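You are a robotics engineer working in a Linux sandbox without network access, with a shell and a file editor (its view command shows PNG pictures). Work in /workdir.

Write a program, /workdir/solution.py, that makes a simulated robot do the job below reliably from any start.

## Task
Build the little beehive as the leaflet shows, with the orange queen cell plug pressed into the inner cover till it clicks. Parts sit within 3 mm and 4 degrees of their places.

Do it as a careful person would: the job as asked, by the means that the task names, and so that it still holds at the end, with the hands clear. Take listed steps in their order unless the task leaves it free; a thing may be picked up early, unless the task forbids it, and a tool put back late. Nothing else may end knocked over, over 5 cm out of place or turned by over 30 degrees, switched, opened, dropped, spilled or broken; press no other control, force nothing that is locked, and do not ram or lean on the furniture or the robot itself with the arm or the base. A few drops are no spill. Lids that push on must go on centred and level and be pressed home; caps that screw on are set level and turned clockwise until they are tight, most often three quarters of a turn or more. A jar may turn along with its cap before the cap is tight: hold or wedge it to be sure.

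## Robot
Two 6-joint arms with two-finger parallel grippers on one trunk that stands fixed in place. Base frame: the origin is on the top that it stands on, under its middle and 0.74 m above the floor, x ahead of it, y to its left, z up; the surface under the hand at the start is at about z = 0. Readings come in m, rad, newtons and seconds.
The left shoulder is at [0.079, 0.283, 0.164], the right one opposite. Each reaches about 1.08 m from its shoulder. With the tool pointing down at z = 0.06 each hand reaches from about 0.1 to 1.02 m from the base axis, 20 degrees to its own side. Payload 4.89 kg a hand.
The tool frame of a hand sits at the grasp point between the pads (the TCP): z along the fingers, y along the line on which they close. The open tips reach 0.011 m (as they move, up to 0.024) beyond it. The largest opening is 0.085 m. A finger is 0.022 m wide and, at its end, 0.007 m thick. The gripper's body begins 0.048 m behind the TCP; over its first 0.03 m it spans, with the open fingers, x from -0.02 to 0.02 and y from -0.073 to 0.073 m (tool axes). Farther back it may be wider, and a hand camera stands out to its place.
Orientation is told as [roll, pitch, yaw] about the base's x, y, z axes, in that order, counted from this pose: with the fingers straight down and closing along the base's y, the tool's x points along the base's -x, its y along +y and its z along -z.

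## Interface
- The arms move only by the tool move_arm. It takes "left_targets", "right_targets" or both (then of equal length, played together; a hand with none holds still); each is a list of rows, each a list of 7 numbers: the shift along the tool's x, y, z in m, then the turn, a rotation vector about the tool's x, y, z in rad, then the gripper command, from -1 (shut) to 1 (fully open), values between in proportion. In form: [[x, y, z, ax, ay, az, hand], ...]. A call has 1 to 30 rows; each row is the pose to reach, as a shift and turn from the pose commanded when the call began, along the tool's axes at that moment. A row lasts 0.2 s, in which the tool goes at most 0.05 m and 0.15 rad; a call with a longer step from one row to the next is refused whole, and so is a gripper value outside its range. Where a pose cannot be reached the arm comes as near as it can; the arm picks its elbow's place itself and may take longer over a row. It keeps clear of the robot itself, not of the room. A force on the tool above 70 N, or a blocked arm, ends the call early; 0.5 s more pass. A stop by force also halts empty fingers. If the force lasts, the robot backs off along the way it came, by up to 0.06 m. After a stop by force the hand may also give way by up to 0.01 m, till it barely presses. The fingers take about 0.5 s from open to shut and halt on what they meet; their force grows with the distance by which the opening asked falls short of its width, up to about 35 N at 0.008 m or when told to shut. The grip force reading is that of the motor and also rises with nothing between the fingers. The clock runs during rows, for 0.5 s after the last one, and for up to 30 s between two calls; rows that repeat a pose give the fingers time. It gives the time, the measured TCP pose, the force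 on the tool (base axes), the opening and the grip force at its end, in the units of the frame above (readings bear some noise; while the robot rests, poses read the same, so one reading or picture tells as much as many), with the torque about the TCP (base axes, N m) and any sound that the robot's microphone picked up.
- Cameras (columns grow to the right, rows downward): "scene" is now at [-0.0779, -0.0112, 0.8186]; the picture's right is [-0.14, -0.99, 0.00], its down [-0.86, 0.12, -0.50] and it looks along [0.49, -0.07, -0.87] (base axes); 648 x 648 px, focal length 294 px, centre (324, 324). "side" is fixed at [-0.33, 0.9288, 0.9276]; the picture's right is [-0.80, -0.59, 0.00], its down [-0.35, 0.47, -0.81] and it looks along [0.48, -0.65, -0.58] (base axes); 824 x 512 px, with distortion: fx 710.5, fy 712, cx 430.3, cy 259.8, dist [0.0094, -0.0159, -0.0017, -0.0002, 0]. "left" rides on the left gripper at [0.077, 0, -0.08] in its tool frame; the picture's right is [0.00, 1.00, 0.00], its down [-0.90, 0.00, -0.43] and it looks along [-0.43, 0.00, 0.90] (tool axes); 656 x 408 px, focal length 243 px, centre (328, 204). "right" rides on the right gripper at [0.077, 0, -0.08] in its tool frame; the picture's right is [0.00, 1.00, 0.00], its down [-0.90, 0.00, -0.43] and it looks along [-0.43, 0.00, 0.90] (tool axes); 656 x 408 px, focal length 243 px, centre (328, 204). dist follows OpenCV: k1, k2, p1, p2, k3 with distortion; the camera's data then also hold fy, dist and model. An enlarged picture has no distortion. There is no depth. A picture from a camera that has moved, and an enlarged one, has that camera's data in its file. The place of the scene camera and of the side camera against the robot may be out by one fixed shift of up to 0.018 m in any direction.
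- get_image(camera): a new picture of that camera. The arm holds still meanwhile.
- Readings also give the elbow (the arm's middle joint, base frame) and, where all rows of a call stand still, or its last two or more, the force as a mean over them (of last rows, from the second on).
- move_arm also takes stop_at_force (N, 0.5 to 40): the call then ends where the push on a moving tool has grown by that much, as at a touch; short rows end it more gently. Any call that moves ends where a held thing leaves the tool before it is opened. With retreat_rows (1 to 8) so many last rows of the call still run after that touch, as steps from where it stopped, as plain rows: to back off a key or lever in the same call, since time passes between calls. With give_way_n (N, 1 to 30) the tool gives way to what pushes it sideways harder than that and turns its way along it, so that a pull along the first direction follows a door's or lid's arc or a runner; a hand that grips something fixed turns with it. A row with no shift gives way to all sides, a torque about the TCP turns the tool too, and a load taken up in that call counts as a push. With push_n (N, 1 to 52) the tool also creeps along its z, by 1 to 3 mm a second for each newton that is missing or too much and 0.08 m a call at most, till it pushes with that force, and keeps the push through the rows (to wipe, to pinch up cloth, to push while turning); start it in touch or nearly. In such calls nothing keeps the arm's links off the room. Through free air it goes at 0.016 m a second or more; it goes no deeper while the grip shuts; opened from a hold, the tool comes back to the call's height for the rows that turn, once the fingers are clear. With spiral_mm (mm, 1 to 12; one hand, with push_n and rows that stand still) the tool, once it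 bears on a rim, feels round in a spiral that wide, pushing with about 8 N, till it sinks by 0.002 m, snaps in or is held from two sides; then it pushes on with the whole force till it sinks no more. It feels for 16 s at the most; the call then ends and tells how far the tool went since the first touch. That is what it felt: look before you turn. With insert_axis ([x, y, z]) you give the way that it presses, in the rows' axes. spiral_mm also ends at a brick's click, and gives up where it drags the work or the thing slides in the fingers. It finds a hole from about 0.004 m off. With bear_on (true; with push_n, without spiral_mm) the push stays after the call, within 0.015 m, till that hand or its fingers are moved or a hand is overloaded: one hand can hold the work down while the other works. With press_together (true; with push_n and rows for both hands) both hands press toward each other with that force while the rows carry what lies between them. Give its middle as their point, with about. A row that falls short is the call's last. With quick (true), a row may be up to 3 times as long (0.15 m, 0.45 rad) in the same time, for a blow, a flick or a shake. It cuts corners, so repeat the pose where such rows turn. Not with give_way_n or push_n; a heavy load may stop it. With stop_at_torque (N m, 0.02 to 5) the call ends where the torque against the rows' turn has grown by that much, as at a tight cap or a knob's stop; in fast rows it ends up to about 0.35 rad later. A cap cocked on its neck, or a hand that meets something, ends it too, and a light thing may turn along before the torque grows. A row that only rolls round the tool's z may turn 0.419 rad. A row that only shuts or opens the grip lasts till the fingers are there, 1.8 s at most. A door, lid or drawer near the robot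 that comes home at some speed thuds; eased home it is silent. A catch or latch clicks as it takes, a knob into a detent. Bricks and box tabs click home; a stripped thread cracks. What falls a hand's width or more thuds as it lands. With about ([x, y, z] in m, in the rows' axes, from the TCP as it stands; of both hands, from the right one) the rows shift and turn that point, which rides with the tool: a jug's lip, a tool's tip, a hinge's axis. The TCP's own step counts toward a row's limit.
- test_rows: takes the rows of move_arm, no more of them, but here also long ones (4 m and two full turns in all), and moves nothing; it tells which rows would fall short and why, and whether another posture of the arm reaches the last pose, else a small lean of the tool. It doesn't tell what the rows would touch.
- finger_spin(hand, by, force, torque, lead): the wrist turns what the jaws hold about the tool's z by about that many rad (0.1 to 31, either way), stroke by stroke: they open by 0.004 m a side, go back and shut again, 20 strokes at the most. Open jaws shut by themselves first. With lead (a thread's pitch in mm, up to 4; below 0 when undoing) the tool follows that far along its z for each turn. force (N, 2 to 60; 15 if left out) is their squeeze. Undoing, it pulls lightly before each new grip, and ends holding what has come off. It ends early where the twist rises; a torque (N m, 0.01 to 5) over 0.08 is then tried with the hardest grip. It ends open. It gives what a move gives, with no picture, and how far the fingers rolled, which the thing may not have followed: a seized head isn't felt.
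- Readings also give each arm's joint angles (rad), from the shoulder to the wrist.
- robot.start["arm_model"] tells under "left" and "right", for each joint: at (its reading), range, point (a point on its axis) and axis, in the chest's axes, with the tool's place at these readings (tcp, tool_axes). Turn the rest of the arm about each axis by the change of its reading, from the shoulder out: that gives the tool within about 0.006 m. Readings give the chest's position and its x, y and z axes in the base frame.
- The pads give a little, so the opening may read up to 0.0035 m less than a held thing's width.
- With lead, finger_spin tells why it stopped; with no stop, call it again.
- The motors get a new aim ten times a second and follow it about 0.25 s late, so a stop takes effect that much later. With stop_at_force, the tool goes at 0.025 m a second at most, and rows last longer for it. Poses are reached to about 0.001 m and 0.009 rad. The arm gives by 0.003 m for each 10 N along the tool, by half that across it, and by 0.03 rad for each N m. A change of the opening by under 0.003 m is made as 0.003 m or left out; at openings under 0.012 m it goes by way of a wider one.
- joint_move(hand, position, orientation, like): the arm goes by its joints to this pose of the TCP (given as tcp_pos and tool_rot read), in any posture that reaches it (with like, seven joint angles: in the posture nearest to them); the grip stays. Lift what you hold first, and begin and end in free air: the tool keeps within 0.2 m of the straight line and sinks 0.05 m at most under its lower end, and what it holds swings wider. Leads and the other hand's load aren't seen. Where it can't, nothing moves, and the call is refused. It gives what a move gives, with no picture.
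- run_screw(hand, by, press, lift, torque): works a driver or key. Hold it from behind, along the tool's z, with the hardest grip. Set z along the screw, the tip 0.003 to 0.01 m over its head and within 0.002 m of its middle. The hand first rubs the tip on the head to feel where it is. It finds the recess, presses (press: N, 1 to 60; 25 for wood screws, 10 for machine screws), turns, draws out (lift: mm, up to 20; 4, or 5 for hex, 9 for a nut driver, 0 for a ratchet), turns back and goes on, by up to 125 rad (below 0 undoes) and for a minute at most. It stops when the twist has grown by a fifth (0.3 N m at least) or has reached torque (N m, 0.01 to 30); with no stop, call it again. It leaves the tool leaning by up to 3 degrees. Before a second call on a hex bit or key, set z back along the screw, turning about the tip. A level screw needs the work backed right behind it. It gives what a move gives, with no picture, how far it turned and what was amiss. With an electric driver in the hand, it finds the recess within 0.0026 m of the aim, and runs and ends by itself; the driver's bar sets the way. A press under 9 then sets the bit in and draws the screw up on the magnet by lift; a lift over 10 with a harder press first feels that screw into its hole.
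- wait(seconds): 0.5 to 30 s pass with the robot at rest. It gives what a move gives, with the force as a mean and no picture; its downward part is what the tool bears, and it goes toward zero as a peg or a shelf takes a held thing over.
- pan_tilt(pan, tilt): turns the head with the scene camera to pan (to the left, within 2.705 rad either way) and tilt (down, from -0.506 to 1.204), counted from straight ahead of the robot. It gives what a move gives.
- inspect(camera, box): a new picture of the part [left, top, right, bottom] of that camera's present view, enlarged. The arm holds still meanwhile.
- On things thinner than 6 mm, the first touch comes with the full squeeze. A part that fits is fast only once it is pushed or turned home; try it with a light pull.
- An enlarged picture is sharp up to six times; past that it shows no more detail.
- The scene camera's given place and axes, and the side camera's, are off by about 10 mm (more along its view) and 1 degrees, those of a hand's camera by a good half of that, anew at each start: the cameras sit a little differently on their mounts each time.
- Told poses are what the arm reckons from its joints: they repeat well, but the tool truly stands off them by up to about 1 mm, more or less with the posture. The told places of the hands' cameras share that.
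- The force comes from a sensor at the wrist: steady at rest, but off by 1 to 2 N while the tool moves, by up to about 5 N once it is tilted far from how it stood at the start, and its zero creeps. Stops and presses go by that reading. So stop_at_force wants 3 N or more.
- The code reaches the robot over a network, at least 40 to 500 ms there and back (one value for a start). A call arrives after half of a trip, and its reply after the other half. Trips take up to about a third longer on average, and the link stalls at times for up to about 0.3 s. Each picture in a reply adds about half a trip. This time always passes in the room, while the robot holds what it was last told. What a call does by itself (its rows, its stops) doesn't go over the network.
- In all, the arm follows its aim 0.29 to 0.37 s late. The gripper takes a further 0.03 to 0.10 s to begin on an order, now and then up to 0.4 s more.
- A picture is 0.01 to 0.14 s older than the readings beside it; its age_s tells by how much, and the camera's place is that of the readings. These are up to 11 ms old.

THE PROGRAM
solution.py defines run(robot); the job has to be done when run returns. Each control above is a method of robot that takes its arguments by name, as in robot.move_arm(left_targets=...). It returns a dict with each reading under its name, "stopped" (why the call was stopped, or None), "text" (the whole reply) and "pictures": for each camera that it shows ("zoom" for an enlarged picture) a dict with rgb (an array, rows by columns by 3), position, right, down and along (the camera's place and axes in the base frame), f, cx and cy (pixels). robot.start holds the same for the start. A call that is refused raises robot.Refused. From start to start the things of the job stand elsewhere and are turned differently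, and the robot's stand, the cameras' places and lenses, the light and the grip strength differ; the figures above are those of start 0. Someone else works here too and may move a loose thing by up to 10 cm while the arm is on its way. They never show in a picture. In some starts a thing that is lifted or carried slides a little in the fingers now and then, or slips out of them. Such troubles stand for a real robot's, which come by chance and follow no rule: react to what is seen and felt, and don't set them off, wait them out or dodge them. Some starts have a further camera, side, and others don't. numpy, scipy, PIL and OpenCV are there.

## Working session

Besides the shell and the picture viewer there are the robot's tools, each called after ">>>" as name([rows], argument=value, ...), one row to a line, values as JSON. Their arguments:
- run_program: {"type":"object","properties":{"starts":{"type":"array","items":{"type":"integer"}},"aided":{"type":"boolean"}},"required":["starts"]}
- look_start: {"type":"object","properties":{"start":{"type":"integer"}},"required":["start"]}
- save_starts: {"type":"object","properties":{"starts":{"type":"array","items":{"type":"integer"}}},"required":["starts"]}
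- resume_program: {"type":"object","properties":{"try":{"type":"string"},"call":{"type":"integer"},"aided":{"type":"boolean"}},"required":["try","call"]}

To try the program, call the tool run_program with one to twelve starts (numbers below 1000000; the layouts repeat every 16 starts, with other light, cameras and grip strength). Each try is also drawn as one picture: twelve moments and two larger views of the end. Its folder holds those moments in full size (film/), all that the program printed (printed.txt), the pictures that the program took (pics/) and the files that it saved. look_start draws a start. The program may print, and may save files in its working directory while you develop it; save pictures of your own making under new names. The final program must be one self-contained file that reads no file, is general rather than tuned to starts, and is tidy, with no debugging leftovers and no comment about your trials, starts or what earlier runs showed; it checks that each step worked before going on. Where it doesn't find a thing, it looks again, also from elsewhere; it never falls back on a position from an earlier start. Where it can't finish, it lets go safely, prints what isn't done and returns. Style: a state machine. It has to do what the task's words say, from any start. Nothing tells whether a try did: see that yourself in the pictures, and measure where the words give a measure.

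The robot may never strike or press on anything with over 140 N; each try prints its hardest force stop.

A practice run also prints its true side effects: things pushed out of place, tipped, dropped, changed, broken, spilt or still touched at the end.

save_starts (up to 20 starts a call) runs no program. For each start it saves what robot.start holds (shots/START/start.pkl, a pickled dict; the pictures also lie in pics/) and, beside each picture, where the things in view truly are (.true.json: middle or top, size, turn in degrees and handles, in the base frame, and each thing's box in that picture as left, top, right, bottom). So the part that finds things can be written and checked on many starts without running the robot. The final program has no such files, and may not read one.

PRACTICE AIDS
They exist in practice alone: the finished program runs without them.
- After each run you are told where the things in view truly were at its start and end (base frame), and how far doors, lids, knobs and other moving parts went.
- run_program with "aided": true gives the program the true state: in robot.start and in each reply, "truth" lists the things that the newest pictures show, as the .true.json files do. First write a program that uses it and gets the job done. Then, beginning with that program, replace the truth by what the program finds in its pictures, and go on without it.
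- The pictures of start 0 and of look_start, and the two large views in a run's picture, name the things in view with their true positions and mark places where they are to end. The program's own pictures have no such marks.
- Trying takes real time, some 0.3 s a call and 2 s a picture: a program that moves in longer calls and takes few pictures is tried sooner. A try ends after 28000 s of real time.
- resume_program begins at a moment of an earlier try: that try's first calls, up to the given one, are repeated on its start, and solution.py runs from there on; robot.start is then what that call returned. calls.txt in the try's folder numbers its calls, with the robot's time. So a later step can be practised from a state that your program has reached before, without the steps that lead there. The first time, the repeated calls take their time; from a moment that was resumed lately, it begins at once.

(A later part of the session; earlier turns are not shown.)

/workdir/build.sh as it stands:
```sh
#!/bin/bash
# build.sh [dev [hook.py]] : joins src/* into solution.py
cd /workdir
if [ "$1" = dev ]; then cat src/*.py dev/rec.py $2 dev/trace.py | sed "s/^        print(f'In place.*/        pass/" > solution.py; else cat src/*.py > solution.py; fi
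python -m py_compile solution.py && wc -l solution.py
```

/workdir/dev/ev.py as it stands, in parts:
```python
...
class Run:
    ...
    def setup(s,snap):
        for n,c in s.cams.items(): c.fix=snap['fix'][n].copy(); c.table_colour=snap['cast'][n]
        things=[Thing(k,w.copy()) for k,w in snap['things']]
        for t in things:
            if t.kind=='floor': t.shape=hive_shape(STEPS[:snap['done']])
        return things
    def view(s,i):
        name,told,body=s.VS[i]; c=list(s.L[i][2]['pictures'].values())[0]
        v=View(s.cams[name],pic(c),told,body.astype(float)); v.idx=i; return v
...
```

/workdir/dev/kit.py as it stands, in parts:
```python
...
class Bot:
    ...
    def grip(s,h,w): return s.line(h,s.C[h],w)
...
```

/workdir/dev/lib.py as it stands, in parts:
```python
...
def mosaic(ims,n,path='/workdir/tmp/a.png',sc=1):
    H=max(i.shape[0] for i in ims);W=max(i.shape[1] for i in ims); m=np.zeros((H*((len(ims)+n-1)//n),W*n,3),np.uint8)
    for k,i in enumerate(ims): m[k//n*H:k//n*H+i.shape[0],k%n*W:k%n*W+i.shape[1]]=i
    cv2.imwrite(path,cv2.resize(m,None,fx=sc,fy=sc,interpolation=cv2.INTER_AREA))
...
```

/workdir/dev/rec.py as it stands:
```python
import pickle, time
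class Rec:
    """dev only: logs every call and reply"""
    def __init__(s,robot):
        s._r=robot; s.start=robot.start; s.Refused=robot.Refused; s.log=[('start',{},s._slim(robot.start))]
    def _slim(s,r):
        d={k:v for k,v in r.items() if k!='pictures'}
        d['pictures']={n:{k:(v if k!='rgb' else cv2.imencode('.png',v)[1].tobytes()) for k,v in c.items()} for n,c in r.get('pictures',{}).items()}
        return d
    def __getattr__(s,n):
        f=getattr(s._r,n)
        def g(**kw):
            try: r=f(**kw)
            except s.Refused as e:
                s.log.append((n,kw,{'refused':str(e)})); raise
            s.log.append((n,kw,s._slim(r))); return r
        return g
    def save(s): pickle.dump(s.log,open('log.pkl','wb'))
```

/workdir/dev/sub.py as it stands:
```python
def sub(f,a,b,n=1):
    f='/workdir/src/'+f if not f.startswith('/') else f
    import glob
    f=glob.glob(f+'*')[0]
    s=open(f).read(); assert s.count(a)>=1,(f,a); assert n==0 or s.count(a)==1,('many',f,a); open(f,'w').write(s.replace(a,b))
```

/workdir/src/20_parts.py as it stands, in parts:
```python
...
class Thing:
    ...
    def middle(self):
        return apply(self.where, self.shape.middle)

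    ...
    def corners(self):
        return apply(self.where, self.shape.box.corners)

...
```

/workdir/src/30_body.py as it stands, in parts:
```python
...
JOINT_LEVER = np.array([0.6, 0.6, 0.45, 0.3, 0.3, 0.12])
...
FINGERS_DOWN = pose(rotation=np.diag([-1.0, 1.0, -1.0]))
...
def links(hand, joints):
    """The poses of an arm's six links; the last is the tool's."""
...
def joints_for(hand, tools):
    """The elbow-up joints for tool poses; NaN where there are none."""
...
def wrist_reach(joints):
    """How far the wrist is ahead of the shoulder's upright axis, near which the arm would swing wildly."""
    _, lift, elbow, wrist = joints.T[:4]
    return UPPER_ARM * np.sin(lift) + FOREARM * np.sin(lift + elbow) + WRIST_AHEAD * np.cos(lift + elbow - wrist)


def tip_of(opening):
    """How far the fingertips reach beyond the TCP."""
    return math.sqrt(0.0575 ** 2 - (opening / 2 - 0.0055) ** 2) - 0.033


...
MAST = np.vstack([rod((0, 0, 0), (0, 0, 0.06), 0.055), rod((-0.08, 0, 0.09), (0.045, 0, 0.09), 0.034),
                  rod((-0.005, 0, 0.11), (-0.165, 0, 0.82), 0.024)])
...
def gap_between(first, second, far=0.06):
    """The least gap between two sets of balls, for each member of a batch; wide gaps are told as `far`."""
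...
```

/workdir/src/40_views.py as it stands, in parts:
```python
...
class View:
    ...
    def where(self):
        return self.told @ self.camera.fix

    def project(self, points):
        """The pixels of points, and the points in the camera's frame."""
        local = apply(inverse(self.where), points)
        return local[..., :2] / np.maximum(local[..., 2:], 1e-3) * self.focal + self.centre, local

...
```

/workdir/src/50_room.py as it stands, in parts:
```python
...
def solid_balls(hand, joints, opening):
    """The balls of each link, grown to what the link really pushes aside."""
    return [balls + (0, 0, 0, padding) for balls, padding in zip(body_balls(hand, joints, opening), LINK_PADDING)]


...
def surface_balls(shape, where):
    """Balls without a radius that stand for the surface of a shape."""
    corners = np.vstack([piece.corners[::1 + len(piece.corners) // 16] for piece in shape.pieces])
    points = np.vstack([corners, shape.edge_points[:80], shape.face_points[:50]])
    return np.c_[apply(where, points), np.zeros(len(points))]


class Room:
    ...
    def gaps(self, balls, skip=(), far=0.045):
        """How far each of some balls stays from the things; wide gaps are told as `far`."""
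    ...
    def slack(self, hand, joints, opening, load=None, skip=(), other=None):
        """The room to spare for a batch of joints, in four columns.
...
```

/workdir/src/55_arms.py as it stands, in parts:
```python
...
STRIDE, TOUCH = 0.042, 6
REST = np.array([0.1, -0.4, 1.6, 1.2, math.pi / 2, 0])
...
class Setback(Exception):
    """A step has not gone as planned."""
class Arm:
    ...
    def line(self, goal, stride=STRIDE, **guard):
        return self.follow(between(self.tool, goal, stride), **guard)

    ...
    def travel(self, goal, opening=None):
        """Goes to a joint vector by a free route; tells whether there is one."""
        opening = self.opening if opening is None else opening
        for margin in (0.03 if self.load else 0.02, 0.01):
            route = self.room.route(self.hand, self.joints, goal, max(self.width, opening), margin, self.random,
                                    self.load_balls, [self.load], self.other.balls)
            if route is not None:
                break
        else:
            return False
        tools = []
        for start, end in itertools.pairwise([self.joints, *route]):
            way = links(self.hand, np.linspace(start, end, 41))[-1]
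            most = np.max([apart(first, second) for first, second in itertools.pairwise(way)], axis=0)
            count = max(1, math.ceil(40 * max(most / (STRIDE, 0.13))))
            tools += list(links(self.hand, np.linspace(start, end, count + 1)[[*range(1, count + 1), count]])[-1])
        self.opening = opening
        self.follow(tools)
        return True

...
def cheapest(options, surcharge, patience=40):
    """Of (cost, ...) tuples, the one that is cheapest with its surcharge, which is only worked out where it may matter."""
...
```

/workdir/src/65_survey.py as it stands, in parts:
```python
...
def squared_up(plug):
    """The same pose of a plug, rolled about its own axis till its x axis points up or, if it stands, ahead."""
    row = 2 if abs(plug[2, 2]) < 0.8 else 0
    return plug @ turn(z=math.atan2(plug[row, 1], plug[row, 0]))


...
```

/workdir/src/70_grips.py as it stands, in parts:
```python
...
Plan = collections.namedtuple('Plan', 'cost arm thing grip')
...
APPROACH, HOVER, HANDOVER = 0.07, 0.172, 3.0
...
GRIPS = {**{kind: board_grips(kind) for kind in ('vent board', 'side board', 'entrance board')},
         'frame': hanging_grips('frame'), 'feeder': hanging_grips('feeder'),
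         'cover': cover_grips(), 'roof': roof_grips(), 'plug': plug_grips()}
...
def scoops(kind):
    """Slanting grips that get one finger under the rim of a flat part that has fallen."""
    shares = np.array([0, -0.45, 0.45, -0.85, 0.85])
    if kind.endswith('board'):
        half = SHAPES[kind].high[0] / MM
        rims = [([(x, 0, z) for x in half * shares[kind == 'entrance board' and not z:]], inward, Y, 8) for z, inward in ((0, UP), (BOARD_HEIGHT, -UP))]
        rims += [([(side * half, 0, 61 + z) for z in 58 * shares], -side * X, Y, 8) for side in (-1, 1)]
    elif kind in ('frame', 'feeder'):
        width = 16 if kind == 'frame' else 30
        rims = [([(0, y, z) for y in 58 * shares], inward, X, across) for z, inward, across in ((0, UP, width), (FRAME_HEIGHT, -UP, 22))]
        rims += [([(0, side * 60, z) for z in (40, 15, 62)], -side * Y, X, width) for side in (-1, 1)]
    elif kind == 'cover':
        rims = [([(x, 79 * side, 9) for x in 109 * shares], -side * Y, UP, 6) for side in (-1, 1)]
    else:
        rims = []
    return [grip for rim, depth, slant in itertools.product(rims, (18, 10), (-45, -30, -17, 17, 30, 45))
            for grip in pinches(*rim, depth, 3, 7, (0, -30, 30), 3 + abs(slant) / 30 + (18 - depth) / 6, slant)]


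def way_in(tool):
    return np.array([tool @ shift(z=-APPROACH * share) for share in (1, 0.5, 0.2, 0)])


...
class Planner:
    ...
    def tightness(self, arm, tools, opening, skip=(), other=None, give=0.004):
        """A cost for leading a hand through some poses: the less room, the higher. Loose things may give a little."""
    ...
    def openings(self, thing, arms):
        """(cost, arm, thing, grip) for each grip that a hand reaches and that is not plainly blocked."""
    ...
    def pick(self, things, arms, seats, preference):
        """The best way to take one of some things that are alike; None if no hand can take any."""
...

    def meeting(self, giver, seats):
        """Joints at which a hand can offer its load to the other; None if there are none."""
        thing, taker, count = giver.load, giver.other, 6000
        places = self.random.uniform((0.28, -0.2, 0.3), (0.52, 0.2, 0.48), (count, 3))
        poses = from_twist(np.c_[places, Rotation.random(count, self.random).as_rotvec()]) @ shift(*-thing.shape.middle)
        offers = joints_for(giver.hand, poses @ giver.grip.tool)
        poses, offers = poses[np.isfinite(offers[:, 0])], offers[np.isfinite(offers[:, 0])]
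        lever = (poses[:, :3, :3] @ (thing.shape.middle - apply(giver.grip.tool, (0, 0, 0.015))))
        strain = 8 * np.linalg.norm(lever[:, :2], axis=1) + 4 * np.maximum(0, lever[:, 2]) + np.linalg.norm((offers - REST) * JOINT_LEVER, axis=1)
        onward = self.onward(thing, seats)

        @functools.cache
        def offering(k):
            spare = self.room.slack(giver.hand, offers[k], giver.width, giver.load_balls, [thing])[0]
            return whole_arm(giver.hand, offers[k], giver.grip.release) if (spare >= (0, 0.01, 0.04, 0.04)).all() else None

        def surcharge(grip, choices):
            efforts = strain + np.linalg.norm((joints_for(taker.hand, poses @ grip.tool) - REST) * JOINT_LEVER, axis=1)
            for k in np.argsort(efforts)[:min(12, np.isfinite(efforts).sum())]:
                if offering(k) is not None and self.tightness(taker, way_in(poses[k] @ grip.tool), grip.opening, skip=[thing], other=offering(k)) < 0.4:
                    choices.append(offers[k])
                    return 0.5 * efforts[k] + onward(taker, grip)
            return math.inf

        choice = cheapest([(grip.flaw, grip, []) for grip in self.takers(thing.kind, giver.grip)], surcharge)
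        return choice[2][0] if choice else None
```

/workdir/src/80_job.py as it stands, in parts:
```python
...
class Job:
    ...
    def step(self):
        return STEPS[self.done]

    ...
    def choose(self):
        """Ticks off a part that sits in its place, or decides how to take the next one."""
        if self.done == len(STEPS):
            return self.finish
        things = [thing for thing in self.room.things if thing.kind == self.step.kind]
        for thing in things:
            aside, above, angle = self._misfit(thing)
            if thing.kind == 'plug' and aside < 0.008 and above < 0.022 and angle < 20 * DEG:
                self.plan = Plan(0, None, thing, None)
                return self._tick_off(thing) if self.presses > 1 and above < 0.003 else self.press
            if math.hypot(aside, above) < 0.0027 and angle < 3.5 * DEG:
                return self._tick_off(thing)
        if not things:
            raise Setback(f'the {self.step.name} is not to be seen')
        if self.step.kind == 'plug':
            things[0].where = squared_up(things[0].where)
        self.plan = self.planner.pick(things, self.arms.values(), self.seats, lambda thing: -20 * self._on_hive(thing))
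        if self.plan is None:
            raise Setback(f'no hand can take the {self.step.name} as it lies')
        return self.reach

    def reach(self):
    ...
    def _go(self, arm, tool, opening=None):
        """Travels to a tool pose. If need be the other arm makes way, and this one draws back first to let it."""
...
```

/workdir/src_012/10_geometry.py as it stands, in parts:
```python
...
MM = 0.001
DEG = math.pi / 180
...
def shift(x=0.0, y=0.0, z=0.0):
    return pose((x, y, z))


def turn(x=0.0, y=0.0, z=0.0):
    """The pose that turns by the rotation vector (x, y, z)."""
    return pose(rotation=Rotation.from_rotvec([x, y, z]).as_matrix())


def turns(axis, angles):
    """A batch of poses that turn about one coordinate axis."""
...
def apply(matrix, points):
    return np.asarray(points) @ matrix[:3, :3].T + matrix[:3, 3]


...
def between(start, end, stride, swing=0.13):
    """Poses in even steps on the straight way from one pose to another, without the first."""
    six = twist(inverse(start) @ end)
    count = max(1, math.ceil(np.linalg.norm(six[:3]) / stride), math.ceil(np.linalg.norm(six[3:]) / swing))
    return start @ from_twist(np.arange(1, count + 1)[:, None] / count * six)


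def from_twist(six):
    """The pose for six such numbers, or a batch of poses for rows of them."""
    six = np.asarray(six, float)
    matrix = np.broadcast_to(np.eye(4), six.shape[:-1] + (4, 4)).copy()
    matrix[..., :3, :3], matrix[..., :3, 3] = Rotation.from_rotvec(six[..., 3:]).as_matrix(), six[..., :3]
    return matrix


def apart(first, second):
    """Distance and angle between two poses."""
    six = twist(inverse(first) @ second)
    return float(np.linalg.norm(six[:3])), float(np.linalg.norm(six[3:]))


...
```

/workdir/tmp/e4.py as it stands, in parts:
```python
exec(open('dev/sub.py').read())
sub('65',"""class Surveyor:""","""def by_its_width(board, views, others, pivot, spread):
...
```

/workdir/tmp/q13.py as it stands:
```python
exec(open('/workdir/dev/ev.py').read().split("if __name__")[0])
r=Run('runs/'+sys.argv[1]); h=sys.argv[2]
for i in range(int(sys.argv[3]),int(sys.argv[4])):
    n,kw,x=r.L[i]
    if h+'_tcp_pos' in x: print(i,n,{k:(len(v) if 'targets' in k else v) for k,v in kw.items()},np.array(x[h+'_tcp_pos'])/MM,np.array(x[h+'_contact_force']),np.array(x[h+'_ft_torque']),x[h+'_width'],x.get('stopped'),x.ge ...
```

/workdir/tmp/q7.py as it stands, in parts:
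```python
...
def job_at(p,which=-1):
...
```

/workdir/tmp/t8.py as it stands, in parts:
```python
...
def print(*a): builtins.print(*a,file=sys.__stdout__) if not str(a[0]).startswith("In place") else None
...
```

```bash
cd /workdir; cat > tmp/e5.py <<'EOF'
exec(open('dev/sub.py').read())
sub('55','''        """Goes to a joint vector by a free route; tells whether there is one."""
        opening = self.opening if opening is None else opening
        for margin in (0.03 if self.load else 0.02, 0.01):
            route = self.room.route(self.hand, self.joints, goal, max(self.width, opening), margin, self.random,
                                    self.load_balls, [self.load], self.other.balls)
''','''        """Goes to a joint vector by a free route, slowly where the hand has little room; tells whether there is one."""
        opening = self.opening if opening is None else opening
        width = self.width if self.load else opening
        for margin in (0.03 if self.load else 0.02, 0.01):
            route = self.room.route(self.hand, self.joints, goal, width, margin, self.random, self.load_balls, [self.load], self.other.balls)
''')
sub('55','''            way = links(self.hand, np.linspace(start, end, 41))[-1]
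            most = np.max([apart(first, second) for first, second in itertools.pairwise(way)], axis=0)
            count = max(1, math.ceil(40 * max(most / (STRIDE, 0.13))))
            tools += list(links(self.hand, np.linspace(start, end, count + 1)[[*range(1, count + 1), count]])[-1])
''','''            way = np.linspace(start, end, 41)
            steps = np.array([apart(*pair) for pair in itertools.pairwise(links(self.hand, way)[-1])]) / (STRIDE, 0.13)
            room = self.room.slack(self.hand, way[1:], width, self.load_balls, [self.load])[:, 2]
            rows = np.r_[0, np.cumsum(steps.max(axis=1) * np.interp(room, (0.005, 0.02), (4, 1)))]
            shares = np.interp(np.linspace(0, rows[-1], math.ceil(rows[-1]) + 1)[1:], rows, np.linspace(0, 1, 41))
            tools += list(links(self.hand, start + np.r_[shares, 1][:, None] * (end - start))[-1])
''')
EOF
python tmp/e5.py; export OMP_NUM_THREADS=1; cat dev/fk.sh; cat > tmp/q14.py <<'EOF'
exec(open('/workdir/tmp/q7.py').read().split("if __name__=='__main__':\n  for")[0])
job=job_at('015_start149'); t=[t for t in job.room.things if t.kind=='plug'][0]; t.where=squared_up(t.where); print(t.where)
for c,arm,th,g in job.planner.openings(t,job.arms.values()):
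    J=joints_for(arm.hand,way_in(t.where@g.entry))
    if not np.isfinite(J).all(): print(arm.hand,'no ik',np.isfinite(J[:,0]));continue
    B=solid_balls(arm.hand,J,g.opening)
    print(arm.hand,(t.where@g.entry)[:3,2],job.room.slack(arm.hand,J,g.opening).min(axis=0)/MM,'reach',(wrist_reach(J).min()-.06)/MM,'mast',[round(gap_between(b,MAST).min()/MM) for b in B])
EOF
python tmp/q14.py
```

```text
#!/bin/bash
export OMP_NUM_THREADS=1; cd /workdir
(python dev/fake.py $1 > tmp/o1.txt 2>&1 & python dev/fake.py $2 > tmp/o2.txt 2>&1; wait); cat tmp/o1.txt tmp/o2.txt | grep -v '^    {}' | sed -E 's/[a-z]+ ?:[lr] c[01]\.[0-9] f0\.[0-9]( \| )?//g; s/cpu \{[^}]*\}//' | grep -v '^ *$' | cut -c1-330
[[-0.11  0.93 -0.34  0.08]
 [ 0.28  0.36  0.89  0.01]
 [ 0.95  0.   -0.31  0.01]
 [ 0.    0.    0.    1.  ]]
left [ 0.11 -0.28 -0.95] [ 43.   -31.15  -3.19  60.  ] reach 191.55610836415337 mast [60, 60, 60, 60, 27, -23]
left [ 0.11 -0.28 -0.95] [ 43.   -36.18   2.91  60.  ] reach 213.51109382244871 mast [60, 60, 60, 57, 18, -28]
left [-0.08  0.2  -0.98] [ 43.   -45.52   3.57  60.  ] reach 370.370578876633 mast [60, 60, 60, 31, 6, -38]
left [-0.24  0.63 -0.74] [ 43.   -20.37   0.51  60.  ] reach 490.7114563192453 mast [60, 60, 60, 60, 28, -12]
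right [ 0.11 -0.28 -0.95] [ 43.   -34.73  -3.19  60.  ] reach 460.25958189039864 mast [60, 60, 60, -27, 27, -23]
right [ 0.11 -0.28 -0.95] [ 43.   -34.73  -3.19  60.  ] reach 460.25958189039864 mast [60, 60, 60, -27, 27, -23]
right [ 0.11 -0.28 -0.95] [ 43.   -36.18   2.91  60.  ] reach 438.9218390588498 mast [60, 60, 60, -20, 18, -28]
right [ 0.11 -0.28 -0.95] [ 43.   -36.18   2.91  60.  ] reach 438.9218390588498 mast [60, 60, 60, -20, 18, -28]
right [-0.08  0.2  -0.98] [ 43.   -45.52   3.57  60.  ] reach 294.086806876186 mast [60, 60, 60, 46, 6, -38]
right [-0.08  0.2  -0.98] [ 43.   -45.52   3.57  60.  ] reach 294.086806876186 mast [60, 60, 60, 46, 6, -38]
right no ik [False False  True  True]
right no ik [False False  True  True]
```

```bash
cd /workdir; cat > tmp/e6.py <<'EOF'
exec(open('dev/sub.py').read())
sub('70','''    def meeting(self, giver, seats):''','''    def roomier(self, thing):
        """A shift over the table that gives a thing more room round it; None if it is hemmed in."""
        def room(move):
            balls = surface_balls(thing.shape, move @ thing.where)
            return min(self.room.gaps(balls, [thing]).min(), gap_between(balls[None], MAST + (0, 0, 0, 0.03))[0])

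        def surcharge(move):
            return 0 if min(map(room, between(np.eye(4), move, 0.01))) > min(0, room(np.eye(4))) - 0.002 else math.inf

        moves = [shift(*xy) for xy in self.random.uniform(-0.08, 0.08, (100, 2)) if math.hypot(*xy) > 0.03]
        choice = cheapest([(0.1 * np.linalg.norm(move[:2, 3]) + 0.1 * abs(move[0, 3] + thing.middle[0] - 0.35) - room(move), move)
                           for move in moves], surcharge, 100)
        return choice and choice[1]

    def dragging(self, thing, move, arms):
        """A hand, and a pose in which its shut fingers bear on the top of a thing and can shift it; None if there is none."""
        spots = apply(thing.where, thing.shape.face_points)
        spot = min(spots, key=lambda spot: np.linalg.norm((spot - thing.middle)[:2]) - 2 * spot[2])
        leans = np.c_[self.random.normal(size=(400, 2)) * 0.35, np.zeros(400)]
        tools = (from_twist(np.c_[np.tile(spot, (400, 1)), leans]) @ turns(2, self.random.uniform(-math.pi, math.pi, 400))
                 @ FINGERS_DOWN @ shift(z=-tip_of(0)))
        efforts = {arm: 3 * np.linalg.norm(leans, axis=1) + np.linalg.norm((joints_for(arm.hand, tools) - REST) * JOINT_LEVER, axis=1) for arm in arms}
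        choice = cheapest([(effort, arm, tool) for arm in arms for effort, tool in zip(efforts[arm], tools) if np.isfinite(effort)],
                          lambda arm, tool: self.tightness(arm, [*way_in(tool), *way_in(move @ tool)[::-1]], 0, [thing], give=0), 400)
        return choice and choice[1:]

    def meeting(self, giver, seats):''')
sub('80','''        if self.plan is None:
            raise Setback(f'no hand can take the {self.step.name} as it lies')
        return self.reach
''','''        lying = [thing for thing in things if thing.corners[:, 2].max() < 0.07]
        if lying and (self.plan is None or self.plan.thing in lying and len(self.planner.mishaps) > 2):
            self.plan = Plan(0, None, lying[self.setbacks % len(lying)], None)
            return self.drag
        if self.plan is None:
            raise Setback(f'no hand can take the {self.step.name} as it stands')
        return self.reach

    def drag(self):
        """Draws a part that cannot be taken where it lies to a roomier place, under the tips of the shut fingers."""
        thing = self.plan.thing
        self.planner.mishaps.clear()
        move = self.planner.roomier(thing)
        choice = None if move is None else self.planner.dragging(thing, move, self.arms.values())
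        if choice is None:
            raise Setback(f'no hand can take or shift the {self.step.name} as it lies')
        arm, tool = choice
        self._go(arm, tool @ shift(z=-APPROACH), 0)
        arm.line(tool @ shift(z=-0.015), 0.012)
        arm.line(tool @ shift(z=0.003), 0.003, stop_at_force=TOUCH)
        arm.line(shift(z=-0.002) @ arm.tool)
        arm.line(move @ arm.tool, 0.005, stop_at_force=3 * TOUCH)
        arm.line(arm.tool @ shift(z=-APPROACH), 0.012)
        self.room.things.remove(thing)
        raise Setback(f'the {self.step.name} had to be shifted')
''')
EOF
python tmp/e6.py; export OMP_NUM_THREADS=1; cat > tmp/q15.py <<'EOF'
exec(open('/workdir/tmp/q7.py').read().split("if __name__=='__main__':\n  for")[0])
for p in sys.argv[1:]:
    job=job_at(p); k=job.step.kind
    t=min([t for t in job.room.things if t.kind==k],key=lambda t:abs(t.where[2,2])+t.middle[2]*5)
    t0=time.process_time(); m=job.planner.roomier(t); t1=time.process_time(); c=None if m is None else job.planner.dragging(t,m,job.arms.values()); t2=time.process_time()
    print(p,k,t.middle,None if m is None else m[:2,3]/MM,c and (c[0].hand,c[1][:3,3],c[1][:3,2]),'cpu %.1f %.1f'%(t1-t0,t2-t1))
    if m is not None:
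        t.where=m@t.where
        if k=='plug': t.where=squared_up(t.where)
        plan=job.planner.pick([t],job.arms.values(),job.seats,lambda t:0); print('   then',plan and (plan.cost,plan.grip.flaw))
EOF
python tmp/q15.py 015_start146 015_start149 018_start167 015_start147 027_start173 018_start175
```

```text
015_start146 feeder [ 0.4  -0.16  0.02] [-38.58 -41.33] ('right', array([ 0.4 , -0.16,  0.05]), array([-0.01, -0.01, -1.  ])) cpu 0.1 0.0
   then (np.float64(6.819535190545354), np.float64(2.5555555555555554))
015_start149 plug [0.07 0.03 0.01] [71.83 -6.39] ('left', array([0.08, 0.03, 0.04]), array([-0.42, -0.13, -0.9 ])) cpu 0.0 1.3
   then (np.float64(9.310026274318748), 5.5)
018_start167 side board [ 0.4  -0.12  0.02] [-48.94   4.16] ('right', array([ 0.4 , -0.12,  0.05]), array([ 0.03,  0.  , -1.  ])) cpu 0.1 0.0
   then (np.float64(9.372860482356653), np.float64(5.833333333333333))
015_start147 vent board [0.4  0.17 0.02] [ 4.69 45.73] ('left', array([0.4 , 0.17, 0.04]), array([-0.01, -0.01, -1.  ])) cpu 0.1 0.0
   then (np.float64(6.500069901567819), np.float64(2.0))
027_start173 side board [0.3  0.2  0.01] [-15.27 -48.24] ('left', array([0.3 , 0.2 , 0.04]), array([-0.01, -0.01, -1.  ])) cpu 0.1 0.0
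   then (np.float64(16.501056299253953), np.float64(7.595555555555555))
018_start175 side board [ 0.51 -0.07  0.02] [-32.05 -12.37] ('right', array([ 0.51, -0.07,  0.05]), array([ 0.03,  0.  , -1.  ])) cpu 0.1 0.0
   then None
```

```bash
cd /workdir; ./build.sh dev tmp/hook_resume.py
```

```text
2303 solution.py
```

>>> resume_program(try="015_start146", call=468, aided=true)

```text
start 146: the program ran to its end; ended at 861 s after 78 calls; force stops 0; side effects: none; picture: runs/032_start146/film.png
truly, at the start (base frame, m): hive floor middle [0.389, 0.011, 0.068], turned -84.0 degrees; blue side board middle [0.213, 0.293, 0.069], turned -92.0 degrees; blue side board middle [0.257, 0.291, 0.069], turned -92.0 degrees; yellow entrance board middle [0.301, 0.289, 0.069], turned -92.0 degrees; white vent board middle [0.345, 0.287, 0.069], turned -92.0 degrees; wax frame middle [0.214, -0.199, 0.058], turned -96.0 degrees; wax frame middle [0.208, -0.244, 0.058], turned -96.0 degrees; wax frame middle [0.203, -0.29, 0.058], turned -96.0 degrees; fondant feeder middle [0.197, -0.42, 0.05], turned 167.0 degrees; inner cover middle [0.494, 0.328, 0.014], turned -97.0 degrees; hive roof middle [0.536, -0.285, 0.034], turned -109.0 degrees; queen cell plug middle [0.223, 0.108, 0.008], turned 127.0 degrees; beehive leaflet middle [0.701, 0.299, 0.133], turned -90.0 degrees; cell block middle [0.226, -0.03, 0.017], turned -90.0 degrees; hand brush middle [0.74, -0.42, 0.039], turned -82.0 degrees; frame rack middle [0.208, -0.244, 0.011], turned -96.0 degrees
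truly, at the end (base frame, m): hive floor middle [0.389, 0.012, 0.068], turned -84.0 degrees; blue side board middle [0.415, -0.083, 0.075], turned 6.0 degrees; blue side board middle [0.394, 0.11, 0.075], turned -174.0 degrees; yellow entrance board middle [0.337, 0.005, 0.075], turned 96.0 degrees; white vent board middle [0.47, 0.021, 0.075], turned 96.0 degrees; wax frame middle [0.398, 0.073, 0.076], turned -84.0 degrees; wax frame middle [0.402, 0.033, 0.076], turned -83.0 degrees; wax frame middle [0.407, -0.007, 0.076], turned 97.0 degrees; fondant feeder middle [0.411, -0.046, 0.076], turned -83.0 degrees; inner cover middle [0.494, 0.328, 0.014], turned -97.0 degrees; hive roof middle [0.537, -0.287, 0.034], turned -109.0 degrees; queen cell plug middle [0.223, 0.108, 0.008], turned 127.0 degrees; cell block middle [0.226, -0.03, 0.017], turned -90.0 degrees; frame rack middle [0.208, -0.244, 0.011], turned -96.0 degrees; board rack middle [0.281, 0.29, 0.013], turned -92.0 degrees; beehive leaflet middle [0.701, 0.299, 0.133], turned -90.0 degrees
Setback: the fondant feeder had to be shifted
calls 74 cpu 14
```

>>> resume_program(try="015_start149", call=402, aided=true)

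```text
start 149: the program ran to its end; ended at 922 s after 144 calls; force stops 0; side effects: none; picture: runs/033_start149/film.png
truly, at the start (base frame, m): hive floor middle [0.401, 0.017, 0.068], turned 97.0 degrees; blue side board middle [0.167, 0.237, 0.069], turned -67.0 degrees; blue side board middle [0.2, 0.251, 0.069], turned -67.0 degrees; yellow entrance board middle [0.241, 0.268, 0.069], turned -67.0 degrees; white vent board middle [0.281, 0.286, 0.069], turned -67.0 degrees; wax frame middle [0.213, -0.191, 0.058], turned -86.0 degrees; wax frame middle [0.216, -0.237, 0.058], turned -86.0 degrees; wax frame middle [0.219, -0.283, 0.058], turned -86.0 degrees; fondant feeder middle [0.349, -0.402, 0.05], turned -64.0 degrees; inner cover middle [0.455, 0.283, 0.014], turned -103.0 degrees; hive roof middle [0.554, -0.281, 0.034], turned -79.0 degrees; queen cell plug middle [0.117, 0.059, 0.008], turned 30.0 degrees; board rack middle [0.221, 0.26, 0.013], turned -67.0 degrees; beehive leaflet middle [0.706, 0.251, 0.133], turned -91.0 degrees; cell block middle [0.226, -0.03, 0.017], turned -90.0 degrees; frame rack middle [0.216, -0.237, 0.011], turned -86.0 degrees
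truly, at the end (base frame, m): hive floor middle [0.401, 0.017, 0.068], turned 97.0 degrees; blue side board middle [0.375, 0.112, 0.075], turned 7.0 degrees; blue side board middle [0.398, -0.082, 0.075], turned 7.0 degrees; yellow entrance board middle [0.452, 0.023, 0.075], turned -83.0 degrees; white vent board middle [0.32, 0.007, 0.075], turned -83.0 degrees; wax frame middle [0.389, -0.005, 0.076], turned -83.0 degrees; wax frame middle [0.393, -0.045, 0.076], turned -83.0 degrees; wax frame middle [0.384, 0.034, 0.076], turned -83.0 degrees; fondant feeder middle [0.379, 0.074, 0.076], turned -83.0 degrees; inner cover middle [0.386, 0.015, 0.144], turned 97.0 degrees; hive roof middle [0.554, -0.281, 0.034], turned -79.0 degrees; queen cell plug middle [0.08, 0.033, 0.008], turned 145.0 degrees
Setback: the queen cell plug had to be shifted
Setback: the queen cell plug had to be shifted
Setback: the queen cell plug had to be shifted
Setback: the queen cell plug had to be shifted
Setback: the queen cell plug had to be shifted
Setback: the queen cell plug had to be shifted
Setback: the queen cell plug had to be shifted
Setback: the queen cell plug had to be shifted
Not done: queen cell plug, roof
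calls 140 cpu 24
```

>>> resume_program(try="015_start147", call=142, aided=true)

```text
start 147: the program ran to its end; ended at 314 s after 40 calls; force stops 0; side effects: none; picture: runs/034_start147/film.png
truly, at the start (base frame, m): hive floor middle [0.425, -0.006, 0.068], turned -90.0 degrees; blue side board middle [0.175, 0.299, 0.069], turned -108.0 degrees; blue side board middle [0.216, 0.286, 0.069], turned -108.0 degrees; yellow entrance board middle [0.258, 0.272, 0.069], turned -108.0 degrees; white vent board middle [0.3, 0.258, 0.069], turned -108.0 degrees; wax frame middle [0.239, -0.201, 0.058], turned -110.0 degrees; wax frame middle [0.223, -0.245, 0.058], turned -110.0 degrees; wax frame middle [0.207, -0.288, 0.058], turned -110.0 degrees; fondant feeder middle [0.401, -0.334, 0.05], turned 20.0 degrees; inner cover middle [0.464, 0.293, 0.014], turned 73.0 degrees; hive roof middle [0.586, -0.287, 0.034], turned -89.0 degrees; queen cell plug middle [0.251, 0.038, 0.008], turned -68.0 degrees; beehive leaflet middle [0.702, 0.285, 0.133], turned -89.0 degrees; board rack middle [0.237, 0.279, 0.013], turned -108.0 degrees; cell block middle [0.226, -0.03, 0.017], turned -90.0 degrees
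truly, at the end (base frame, m): hive floor middle [0.425, -0.006, 0.068], turned -90.0 degrees; blue side board middle [0.175, 0.299, 0.069], turned -108.0 degrees; blue side board middle [0.216, 0.286, 0.069], turned -108.0 degrees; yellow entrance board middle [0.258, 0.272, 0.069], turned -108.0 degrees; white vent board middle [0.507, -0.007, 0.075], turned 90.0 degrees; wax frame middle [0.239, -0.201, 0.058], turned -110.0 degrees; wax frame middle [0.223, -0.245, 0.058], turned -110.0 degrees; wax frame middle [0.207, -0.288, 0.058], turned -110.0 degrees; fondant feeder middle [0.401, -0.334, 0.05], turned 20.0 degrees; inner cover middle [0.464, 0.293, 0.014], turned 73.0 degrees; hive roof middle [0.586, -0.287, 0.034], turned -89.0 degrees; queen cell plug middle [0.251, 0.038, 0.008], turned -68.0 degrees; beehive leaflet middle [0.702, 0.285, 0.133], turned -89.0 degrees; cell block middle [0.226, -0.03, 0.017], turned -90.0 degrees; frame rack middle [0.223, -0.245, 0.011], turned -110.0 degrees; board rack middle [0.237, 0.279, 0.013], turned -108.0 degrees
calls 36 cpu 9
```

```bash
cd /workdir; export OMP_NUM_THREADS=1; python dev/ev.py runs/033_start149 tr 0 | cut -c1-600; python tmp/q13.py 033_start149 left 10 22; python - <<'EOF'
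exec(open('/workdir/dev/ev.py').read().split("if __name__")[0])
r=Run('runs/033_start149'); ims=[]
for e in r.EV:
    if e['name']=='_take_stock':
        A=r.setup(e['after']); t=[t for t in A if t.kind=='plug']
        if t: print(e['at'],t[0].middle/MM,t[0].where[:3,2])
e=[e for e in r.EV if e['name']=='_take_stock'][0]; A=r.setup(e['after']); t=[t for t in A if t.kind=='plug'][0]
for i in e['views']:
    v=r.view(i); px,loc=v.project(t.middle); h=0.12*v.focal/loc[2]; sc=330/(2*h)
    ims.append(cv2.warpAffine(v.rgb,np.array([[sc,0,-(px[0]-h)*sc],[0,sc,-(px[1]-h)*sc]]),(330,330),flags=cv2.INTER_CUBIC)[:,:,::-1])
mosaic(ims,4)
EOF
```

```text
[9] recover:1 choose:11 recover:18 choose:29 recover:36 choose:47 recover:53(1.8s) choose:63 recover:70(1.6s) choose:81 recover:88(1.7s) choose:99 recover:105(1.6s) choose:115 recover:122(1.6s) choose:133 give_up:139
11 move_arm {'left_targets': 11} [218.6  81.4 273.6] [0.9 0.4 0.6] [-0.04  0.11  0.02] 0.0 None None
12 move_arm {'left_targets': 10} [106.7  50.  102.5] [0.6 0.  1.3] [0.04 0.   0.02] 0.0 None None
13 move_arm {'left_targets': 5} [84.2 37.1 52.6] [0.7 0.1 1.4] [0.04 0.02 0.02] 0.0 None None
14 move_arm {'left_targets': 6, 'stop_at_force': 6} [81.6 34.8 43. ] [1.1 0.1 1.5] [ 0.05  0.07 -0.01] 0.0 stopped in row 6 (left hand): the force on the tool changed by as much as was asked; the commanded pose now lies on the row's line, as far along as the tool got None
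15 move_arm {'left_targets': 1} [82.1 34.8 42.7] [1.7 1.3 6.8] [ 0.1   0.1  -0.05] 0.0 None None
16 move_arm {'left_targets': 15, 'stop_at_force': 18} [151.8  56.7  41.3] [-0.1 -0.2  0.8] [ 0.03 -0.06  0.01] 0.0 None None
17 move_arm {'left_targets': 6} [178.9  73.6 103.9] [0.4 0.1 0.6] [ 0.    0.   -0.01] 0.0 None None
18 move_arm {'left_targets': 15} [326.8 184.9 372. ] [ 0.4 -0.2  0.4] [ 0.02  0.04 -0.03] 0.0851 None None
19 move_arm {'left_targets': 6} [344.4 256.9 455. ] [ 0.5 -0.3  0.2] [ 0.01  0.06 -0.02] 0.0851 None None
20 move_arm {'right_targets': 5} [344.5 256.9 454.9] [ 0.7 -0.2  0.1] [ 0.    0.09 -0.02] 0.0851 None None
21 wait {'seconds': 0.5} [344.5 256.9 454.9] [ 0.8 -0.2  0. ] [ 0.    0.1  -0.02] 0.0851 None None
10 [70.27 28.13 11.52] [-0.35  0.89 -0.27]
28 [74.93 33.09 12.95] [-0.85  0.5   0.16]
46 [71.07 28.21  8.28] [-0.46  0.86  0.22]
62 [70.4  29.41  9.09] [-0.44  0.9   0.01]
80 [70.98 28.6  16.41] [-0.47  0.78 -0.42]
98 [74.47 30.24  8.74] [-0.44  0.86  0.24]
114 [73.84 31.33  8.79] [-0.43  0.9  -0.  ]
132 [77.74 31.39  9.33] [-0.39  0.89  0.22]
```

View /workdir/tmp/a.png

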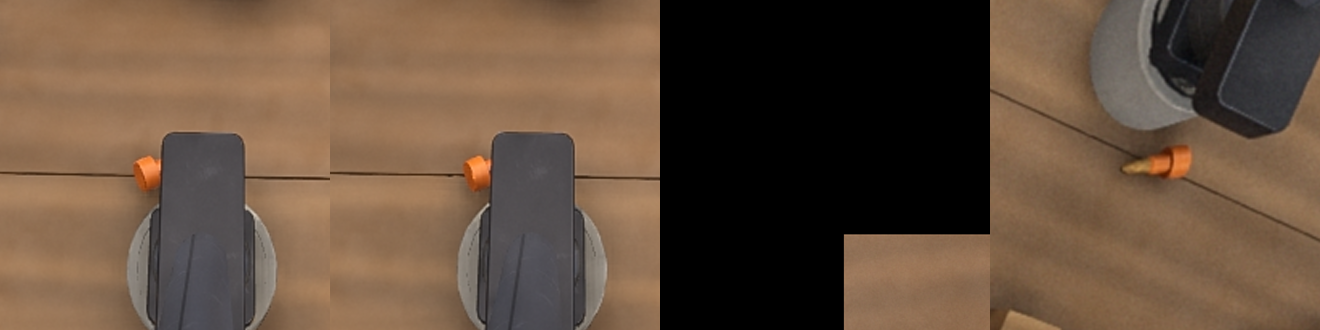

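```bash
cd /workdir; cat > tmp/e7.py <<'EOF'
exec(open('dev/sub.py').read())
sub('70','''    """Slanting grips that get one finger under the rim of a flat part that has fallen."""
''','''    """Slanting grips for a part that lies awkwardly. With a flat part they get one finger under its rim."""
    if kind == 'plug':
        swivels = [shift(z=37 * MM) @ turn(x=angle * DEG) @ shift(z=-37 * MM) for angle in (-22, 22)]
        return [grip._replace(entry=swivel @ grip.tool, flaw=grip.flaw + 3) for grip in GRIPS[kind] for swivel in swivels]
''')
EOF
python tmp/e7.py; export OMP_NUM_THREADS=1; python tmp/q7.py 015_start149 033_start149;  ./build.sh dev tmp/hook_resume.py
```

```text
015_start149 plug [0.07 0.03 0.01] 44 0 cpu 0.0 0.2 None
033_start149 plug [0.08 0.03 0.01] 90 0 cpu 0.0 0.4 None
2306 solution.py
```

```bash
cd /workdir; export OMP_NUM_THREADS=1; sed -i "s/job_at('015_start149')/job_at(sys.argv[1])/" tmp/q14.py; python tmp/q14.py 015_start149 | sort -t']' -k2 | awk 'NR<60' | grep -v "^right" | cut -c1-150; python - <<'EOF'
exec(open('/workdir/dev/ev.py').read().split("if __name__")[0])
r=Run('runs/033_start149'); ims=[]
for e in [e for e in r.EV if e['name']=='_take_stock'][:8]:
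  A=r.setup(e['after'])
  for i in e['views']:
    v=r.view(i); m=np.array([.02,0,.07])
    if v.camera.name=='scene' or not (0<v.project(m)[0]).all() or not (v.project(m)[0]<v.size).all(): continue
    px,loc=v.project(m); h=0.13*v.focal/loc[2]; sc=330/(2*h); M=np.array([[sc,0,-(px[0]-h)*sc],[0,sc,-(px[1]-h)*sc]])
    im=cv2.warpAffine(v.rgb,M,(330,330),flags=cv2.INTER_CUBIC)[:,:,::-1].copy()
    for b in MAST[:12]:
        p,l=v.project(b[:3]); u=M@np.r_[p,1]; cv2.circle(im,(int(u[0]),int(u[1])),int(b[3]*v.focal/l[2]*sc),(0,255,0),1)
    ims.append(im)
mosaic(ims[:8],4)
EOF
```

```text
 [ 0.28  0.36  0.89  0.01]
 [ 0.95  0.   -0.31  0.01]
[[-0.11  0.93 -0.34  0.08]
left [-0.62 -0.2  -0.75] [ 43.   -13.8   -7.59  60.  ] reach 301.2121952740468 mast [60, 60, 60, 60, 54, -6]
left [ 0.11 -0.28 -0.95] [ 43.   -17.97  -5.73  60.  ] reach 191.55610836415337 mast [60, 60, 60, 60, 27, -10]
left [-0.24  0.63 -0.74] [ 43.   -20.37   0.51  60.  ] reach 490.7114563192453 mast [60, 60, 60, 60, 28, -12]
left [ 0.11 -0.28 -0.95] [ 43.   -31.15  -3.19  60.  ] reach 191.55610836415337 mast [60, 60, 60, 60, 27, -23]
left [ 0.11 -0.28 -0.95] [ 43.   -33.33  -5.73  60.  ] reach 191.55610836415332 mast [60, 60, 60, 60, 27, -25]
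left [ 0.2  -0.38 -0.9 ] [ 43.   -33.51  -6.67  60.  ] reach 162.66540180830063 mast [60, 60, 60, 60, 34, -26]
left [-0.53  0.3  -0.79] [ 43.   -33.81  -6.53  60.  ] reach 421.2228604502609 mast [60, 60, 60, 60, 35, -26]
left [-0.24  0.1  -0.97] [ 43.   -34.82  -1.72  60.  ] reach 345.4716189122727 mast [60, 60, 60, 60, 23, -27]
left [ 0.11 -0.28 -0.95] [ 43.   -36.18   2.91  60.  ] reach 213.51109382244871 mast [60, 60, 60, 57, 18, -28]
left [ 0.11 -0.28 -0.95] [ 43.   -36.76  -1.74  60.  ] reach 216.1572181799819 mast [60, 60, 60, 52, 12, -29]
left [ 0.11 -0.28 -0.95] [ 43.   -36.76  -1.74  60.  ] reach 216.1572181799819 mast [60, 60, 60, 52, 12, -29]
left [ 0.11 -0.28 -0.95] [ 43.   -39.03  -1.74  60.  ] reach 207.8672652851455 mast [60, 60, 60, 60, 21, -31]
left [ 0.11 -0.28 -0.95] [ 43.   -39.03  -1.74  60.  ] reach 207.8672652851455 mast [60, 60, 60, 60, 21, -31]
left [ 0.18  0.58 -0.79] [ 43.   -43.34  -6.53  60.  ] reach 468.2468434617313 mast [60, 60, 60, -20, -1, -35]
left [-0.08  0.2  -0.98] [ 43.   -45.52   3.57  60.  ] reach 370.370578876633 mast [60, 60, 60, 31, 6, -38]
left [ 0.08  0.69 -0.72] [ 43.   -47.27  -2.08  60.  ] reach 503.607782838952 mast [60, 60, 60, 17, 15, -39]
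left [ 0.11  0.23 -0.97] [ 43.   -57.34  -1.72  60.  ] reach 381.0279853005281 mast [60, 60, 60, -20, -15, -49]
left [-0.52  0.45 -0.72] [43.   -1.57 -2.08 60.  ] reach 458.48162107331063 mast [60, 60, 60, 60, 50, 6]
 [ 0.    0.    0.    1.  ]]
```

View /workdir/tmp/a.png

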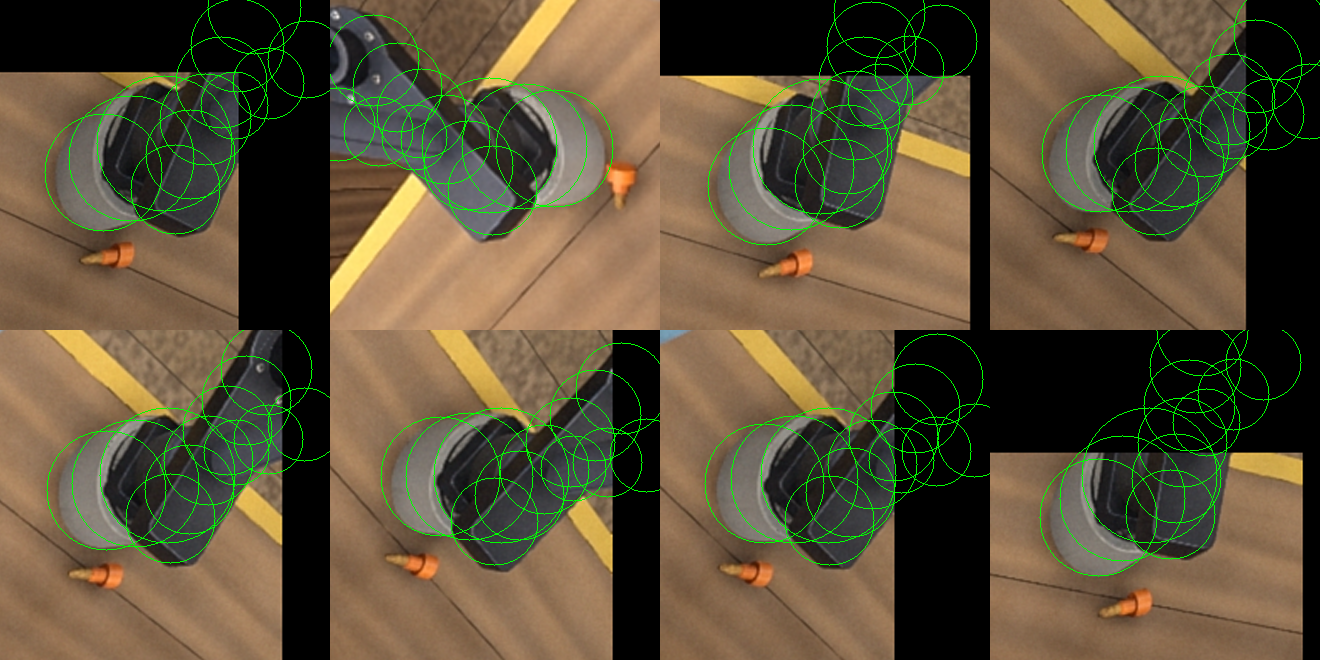

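```bash
cd /workdir; cat > tmp/e7.py <<'EOF'
exec(open('dev/sub.py').read())
sub('70','''        swivels = [shift(z=37 * MM) @ turn(x=angle * DEG) @ shift(z=-37 * MM) for angle in (-22, 22)]
        return [grip._replace(entry=swivel @ grip.tool, flaw=grip.flaw + 3) for grip in GRIPS[kind] for swivel in swivels]
''','''        return [grip._replace(entry=shift(z=37 * MM) @ turn(x=slant * DEG) @ shift(z=-37 * MM) @ grip.tool,
                              opening=grip.opening + 0.006, flaw=grip.flaw + 2 + abs(slant) / 15)
                for grip in GRIPS[kind] if grip.width > 0.02 for slant in (-32, -18, 18, 32)]
''')
EOF
python tmp/e7.py; export OMP_NUM_THREADS=1; python tmp/q7.py 015_start149 033_start149;  ./build.sh dev tmp/hook_resume.py
```

```text
015_start149 plug [0.07 0.03 0.01] 27 0 cpu 0.0 0.1 None
033_start149 plug [0.08 0.03 0.01] 120 0 cpu 0.0 0.5 None
2307 solution.py
```

>>> resume_program(try="015_start149", call=402, aided=true)

```text
start 149: the program ran to its end; ended at 1089 s after 235 calls; force stops 0; side effects: none; picture: runs/035_start149/film.png
truly, at the start (base frame, m): hive floor middle [0.401, 0.017, 0.068], turned 97.0 degrees; blue side board middle [0.167, 0.237, 0.069], turned -67.0 degrees; blue side board middle [0.2, 0.251, 0.069], turned -67.0 degrees; yellow entrance board middle [0.241, 0.268, 0.069], turned -67.0 degrees; white vent board middle [0.281, 0.286, 0.069], turned -67.0 degrees; wax frame middle [0.213, -0.191, 0.058], turned -86.0 degrees; wax frame middle [0.216, -0.237, 0.058], turned -86.0 degrees; wax frame middle [0.219, -0.283, 0.058], turned -86.0 degrees; fondant feeder middle [0.349, -0.402, 0.05], turned -64.0 degrees; inner cover middle [0.455, 0.283, 0.014], turned -103.0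 degrees; hive roof middle [0.554, -0.281, 0.034], turned -79.0 degrees; queen cell plug middle [0.117, 0.059, 0.008], turned 30.0 degrees; board rack middle [0.221, 0.26, 0.013], turned -67.0 degrees; beehive leaflet middle [0.706, 0.251, 0.133], turned -91.0 degrees; cell block middle [0.226, -0.03, 0.017], turned -90.0 degrees; frame rack middle [0.216, -0.237, 0.011], turned -86.0 degrees
truly, at the end (base frame, m): hive floor middle [0.401, 0.017, 0.068], turned 97.0 degrees; blue side board middle [0.375, 0.111, 0.075], turned 7.0 degrees; blue side board middle [0.398, -0.082, 0.075], turned 7.0 degrees; white vent board middle [0.32, 0.007, 0.075], turned -83.0 degrees; inner cover middle [0.385, 0.013, 0.144], turned 97.0 degrees; hive roof middle [0.554, -0.281, 0.034], turned -79.0 degrees; queen cell plug middle [0.344, 0.132, 0.017], turned 4.0 degrees
Setback: the queen cell plug had to be shifted
Setback: the queen cell plug had to be shifted
Setback: the fingers did not close on the queen cell plug
Setback: the fingers did not close on the queen cell plug
Setback: the fingers did not close on the queen cell plug
Setback: the fingers did not close on the queen cell plug
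Setback: the fingers did not close on the queen cell plug
Setback: the fingers did not close on the queen cell plug
Not done: queen cell plug, roof
calls 231 cpu 44
```

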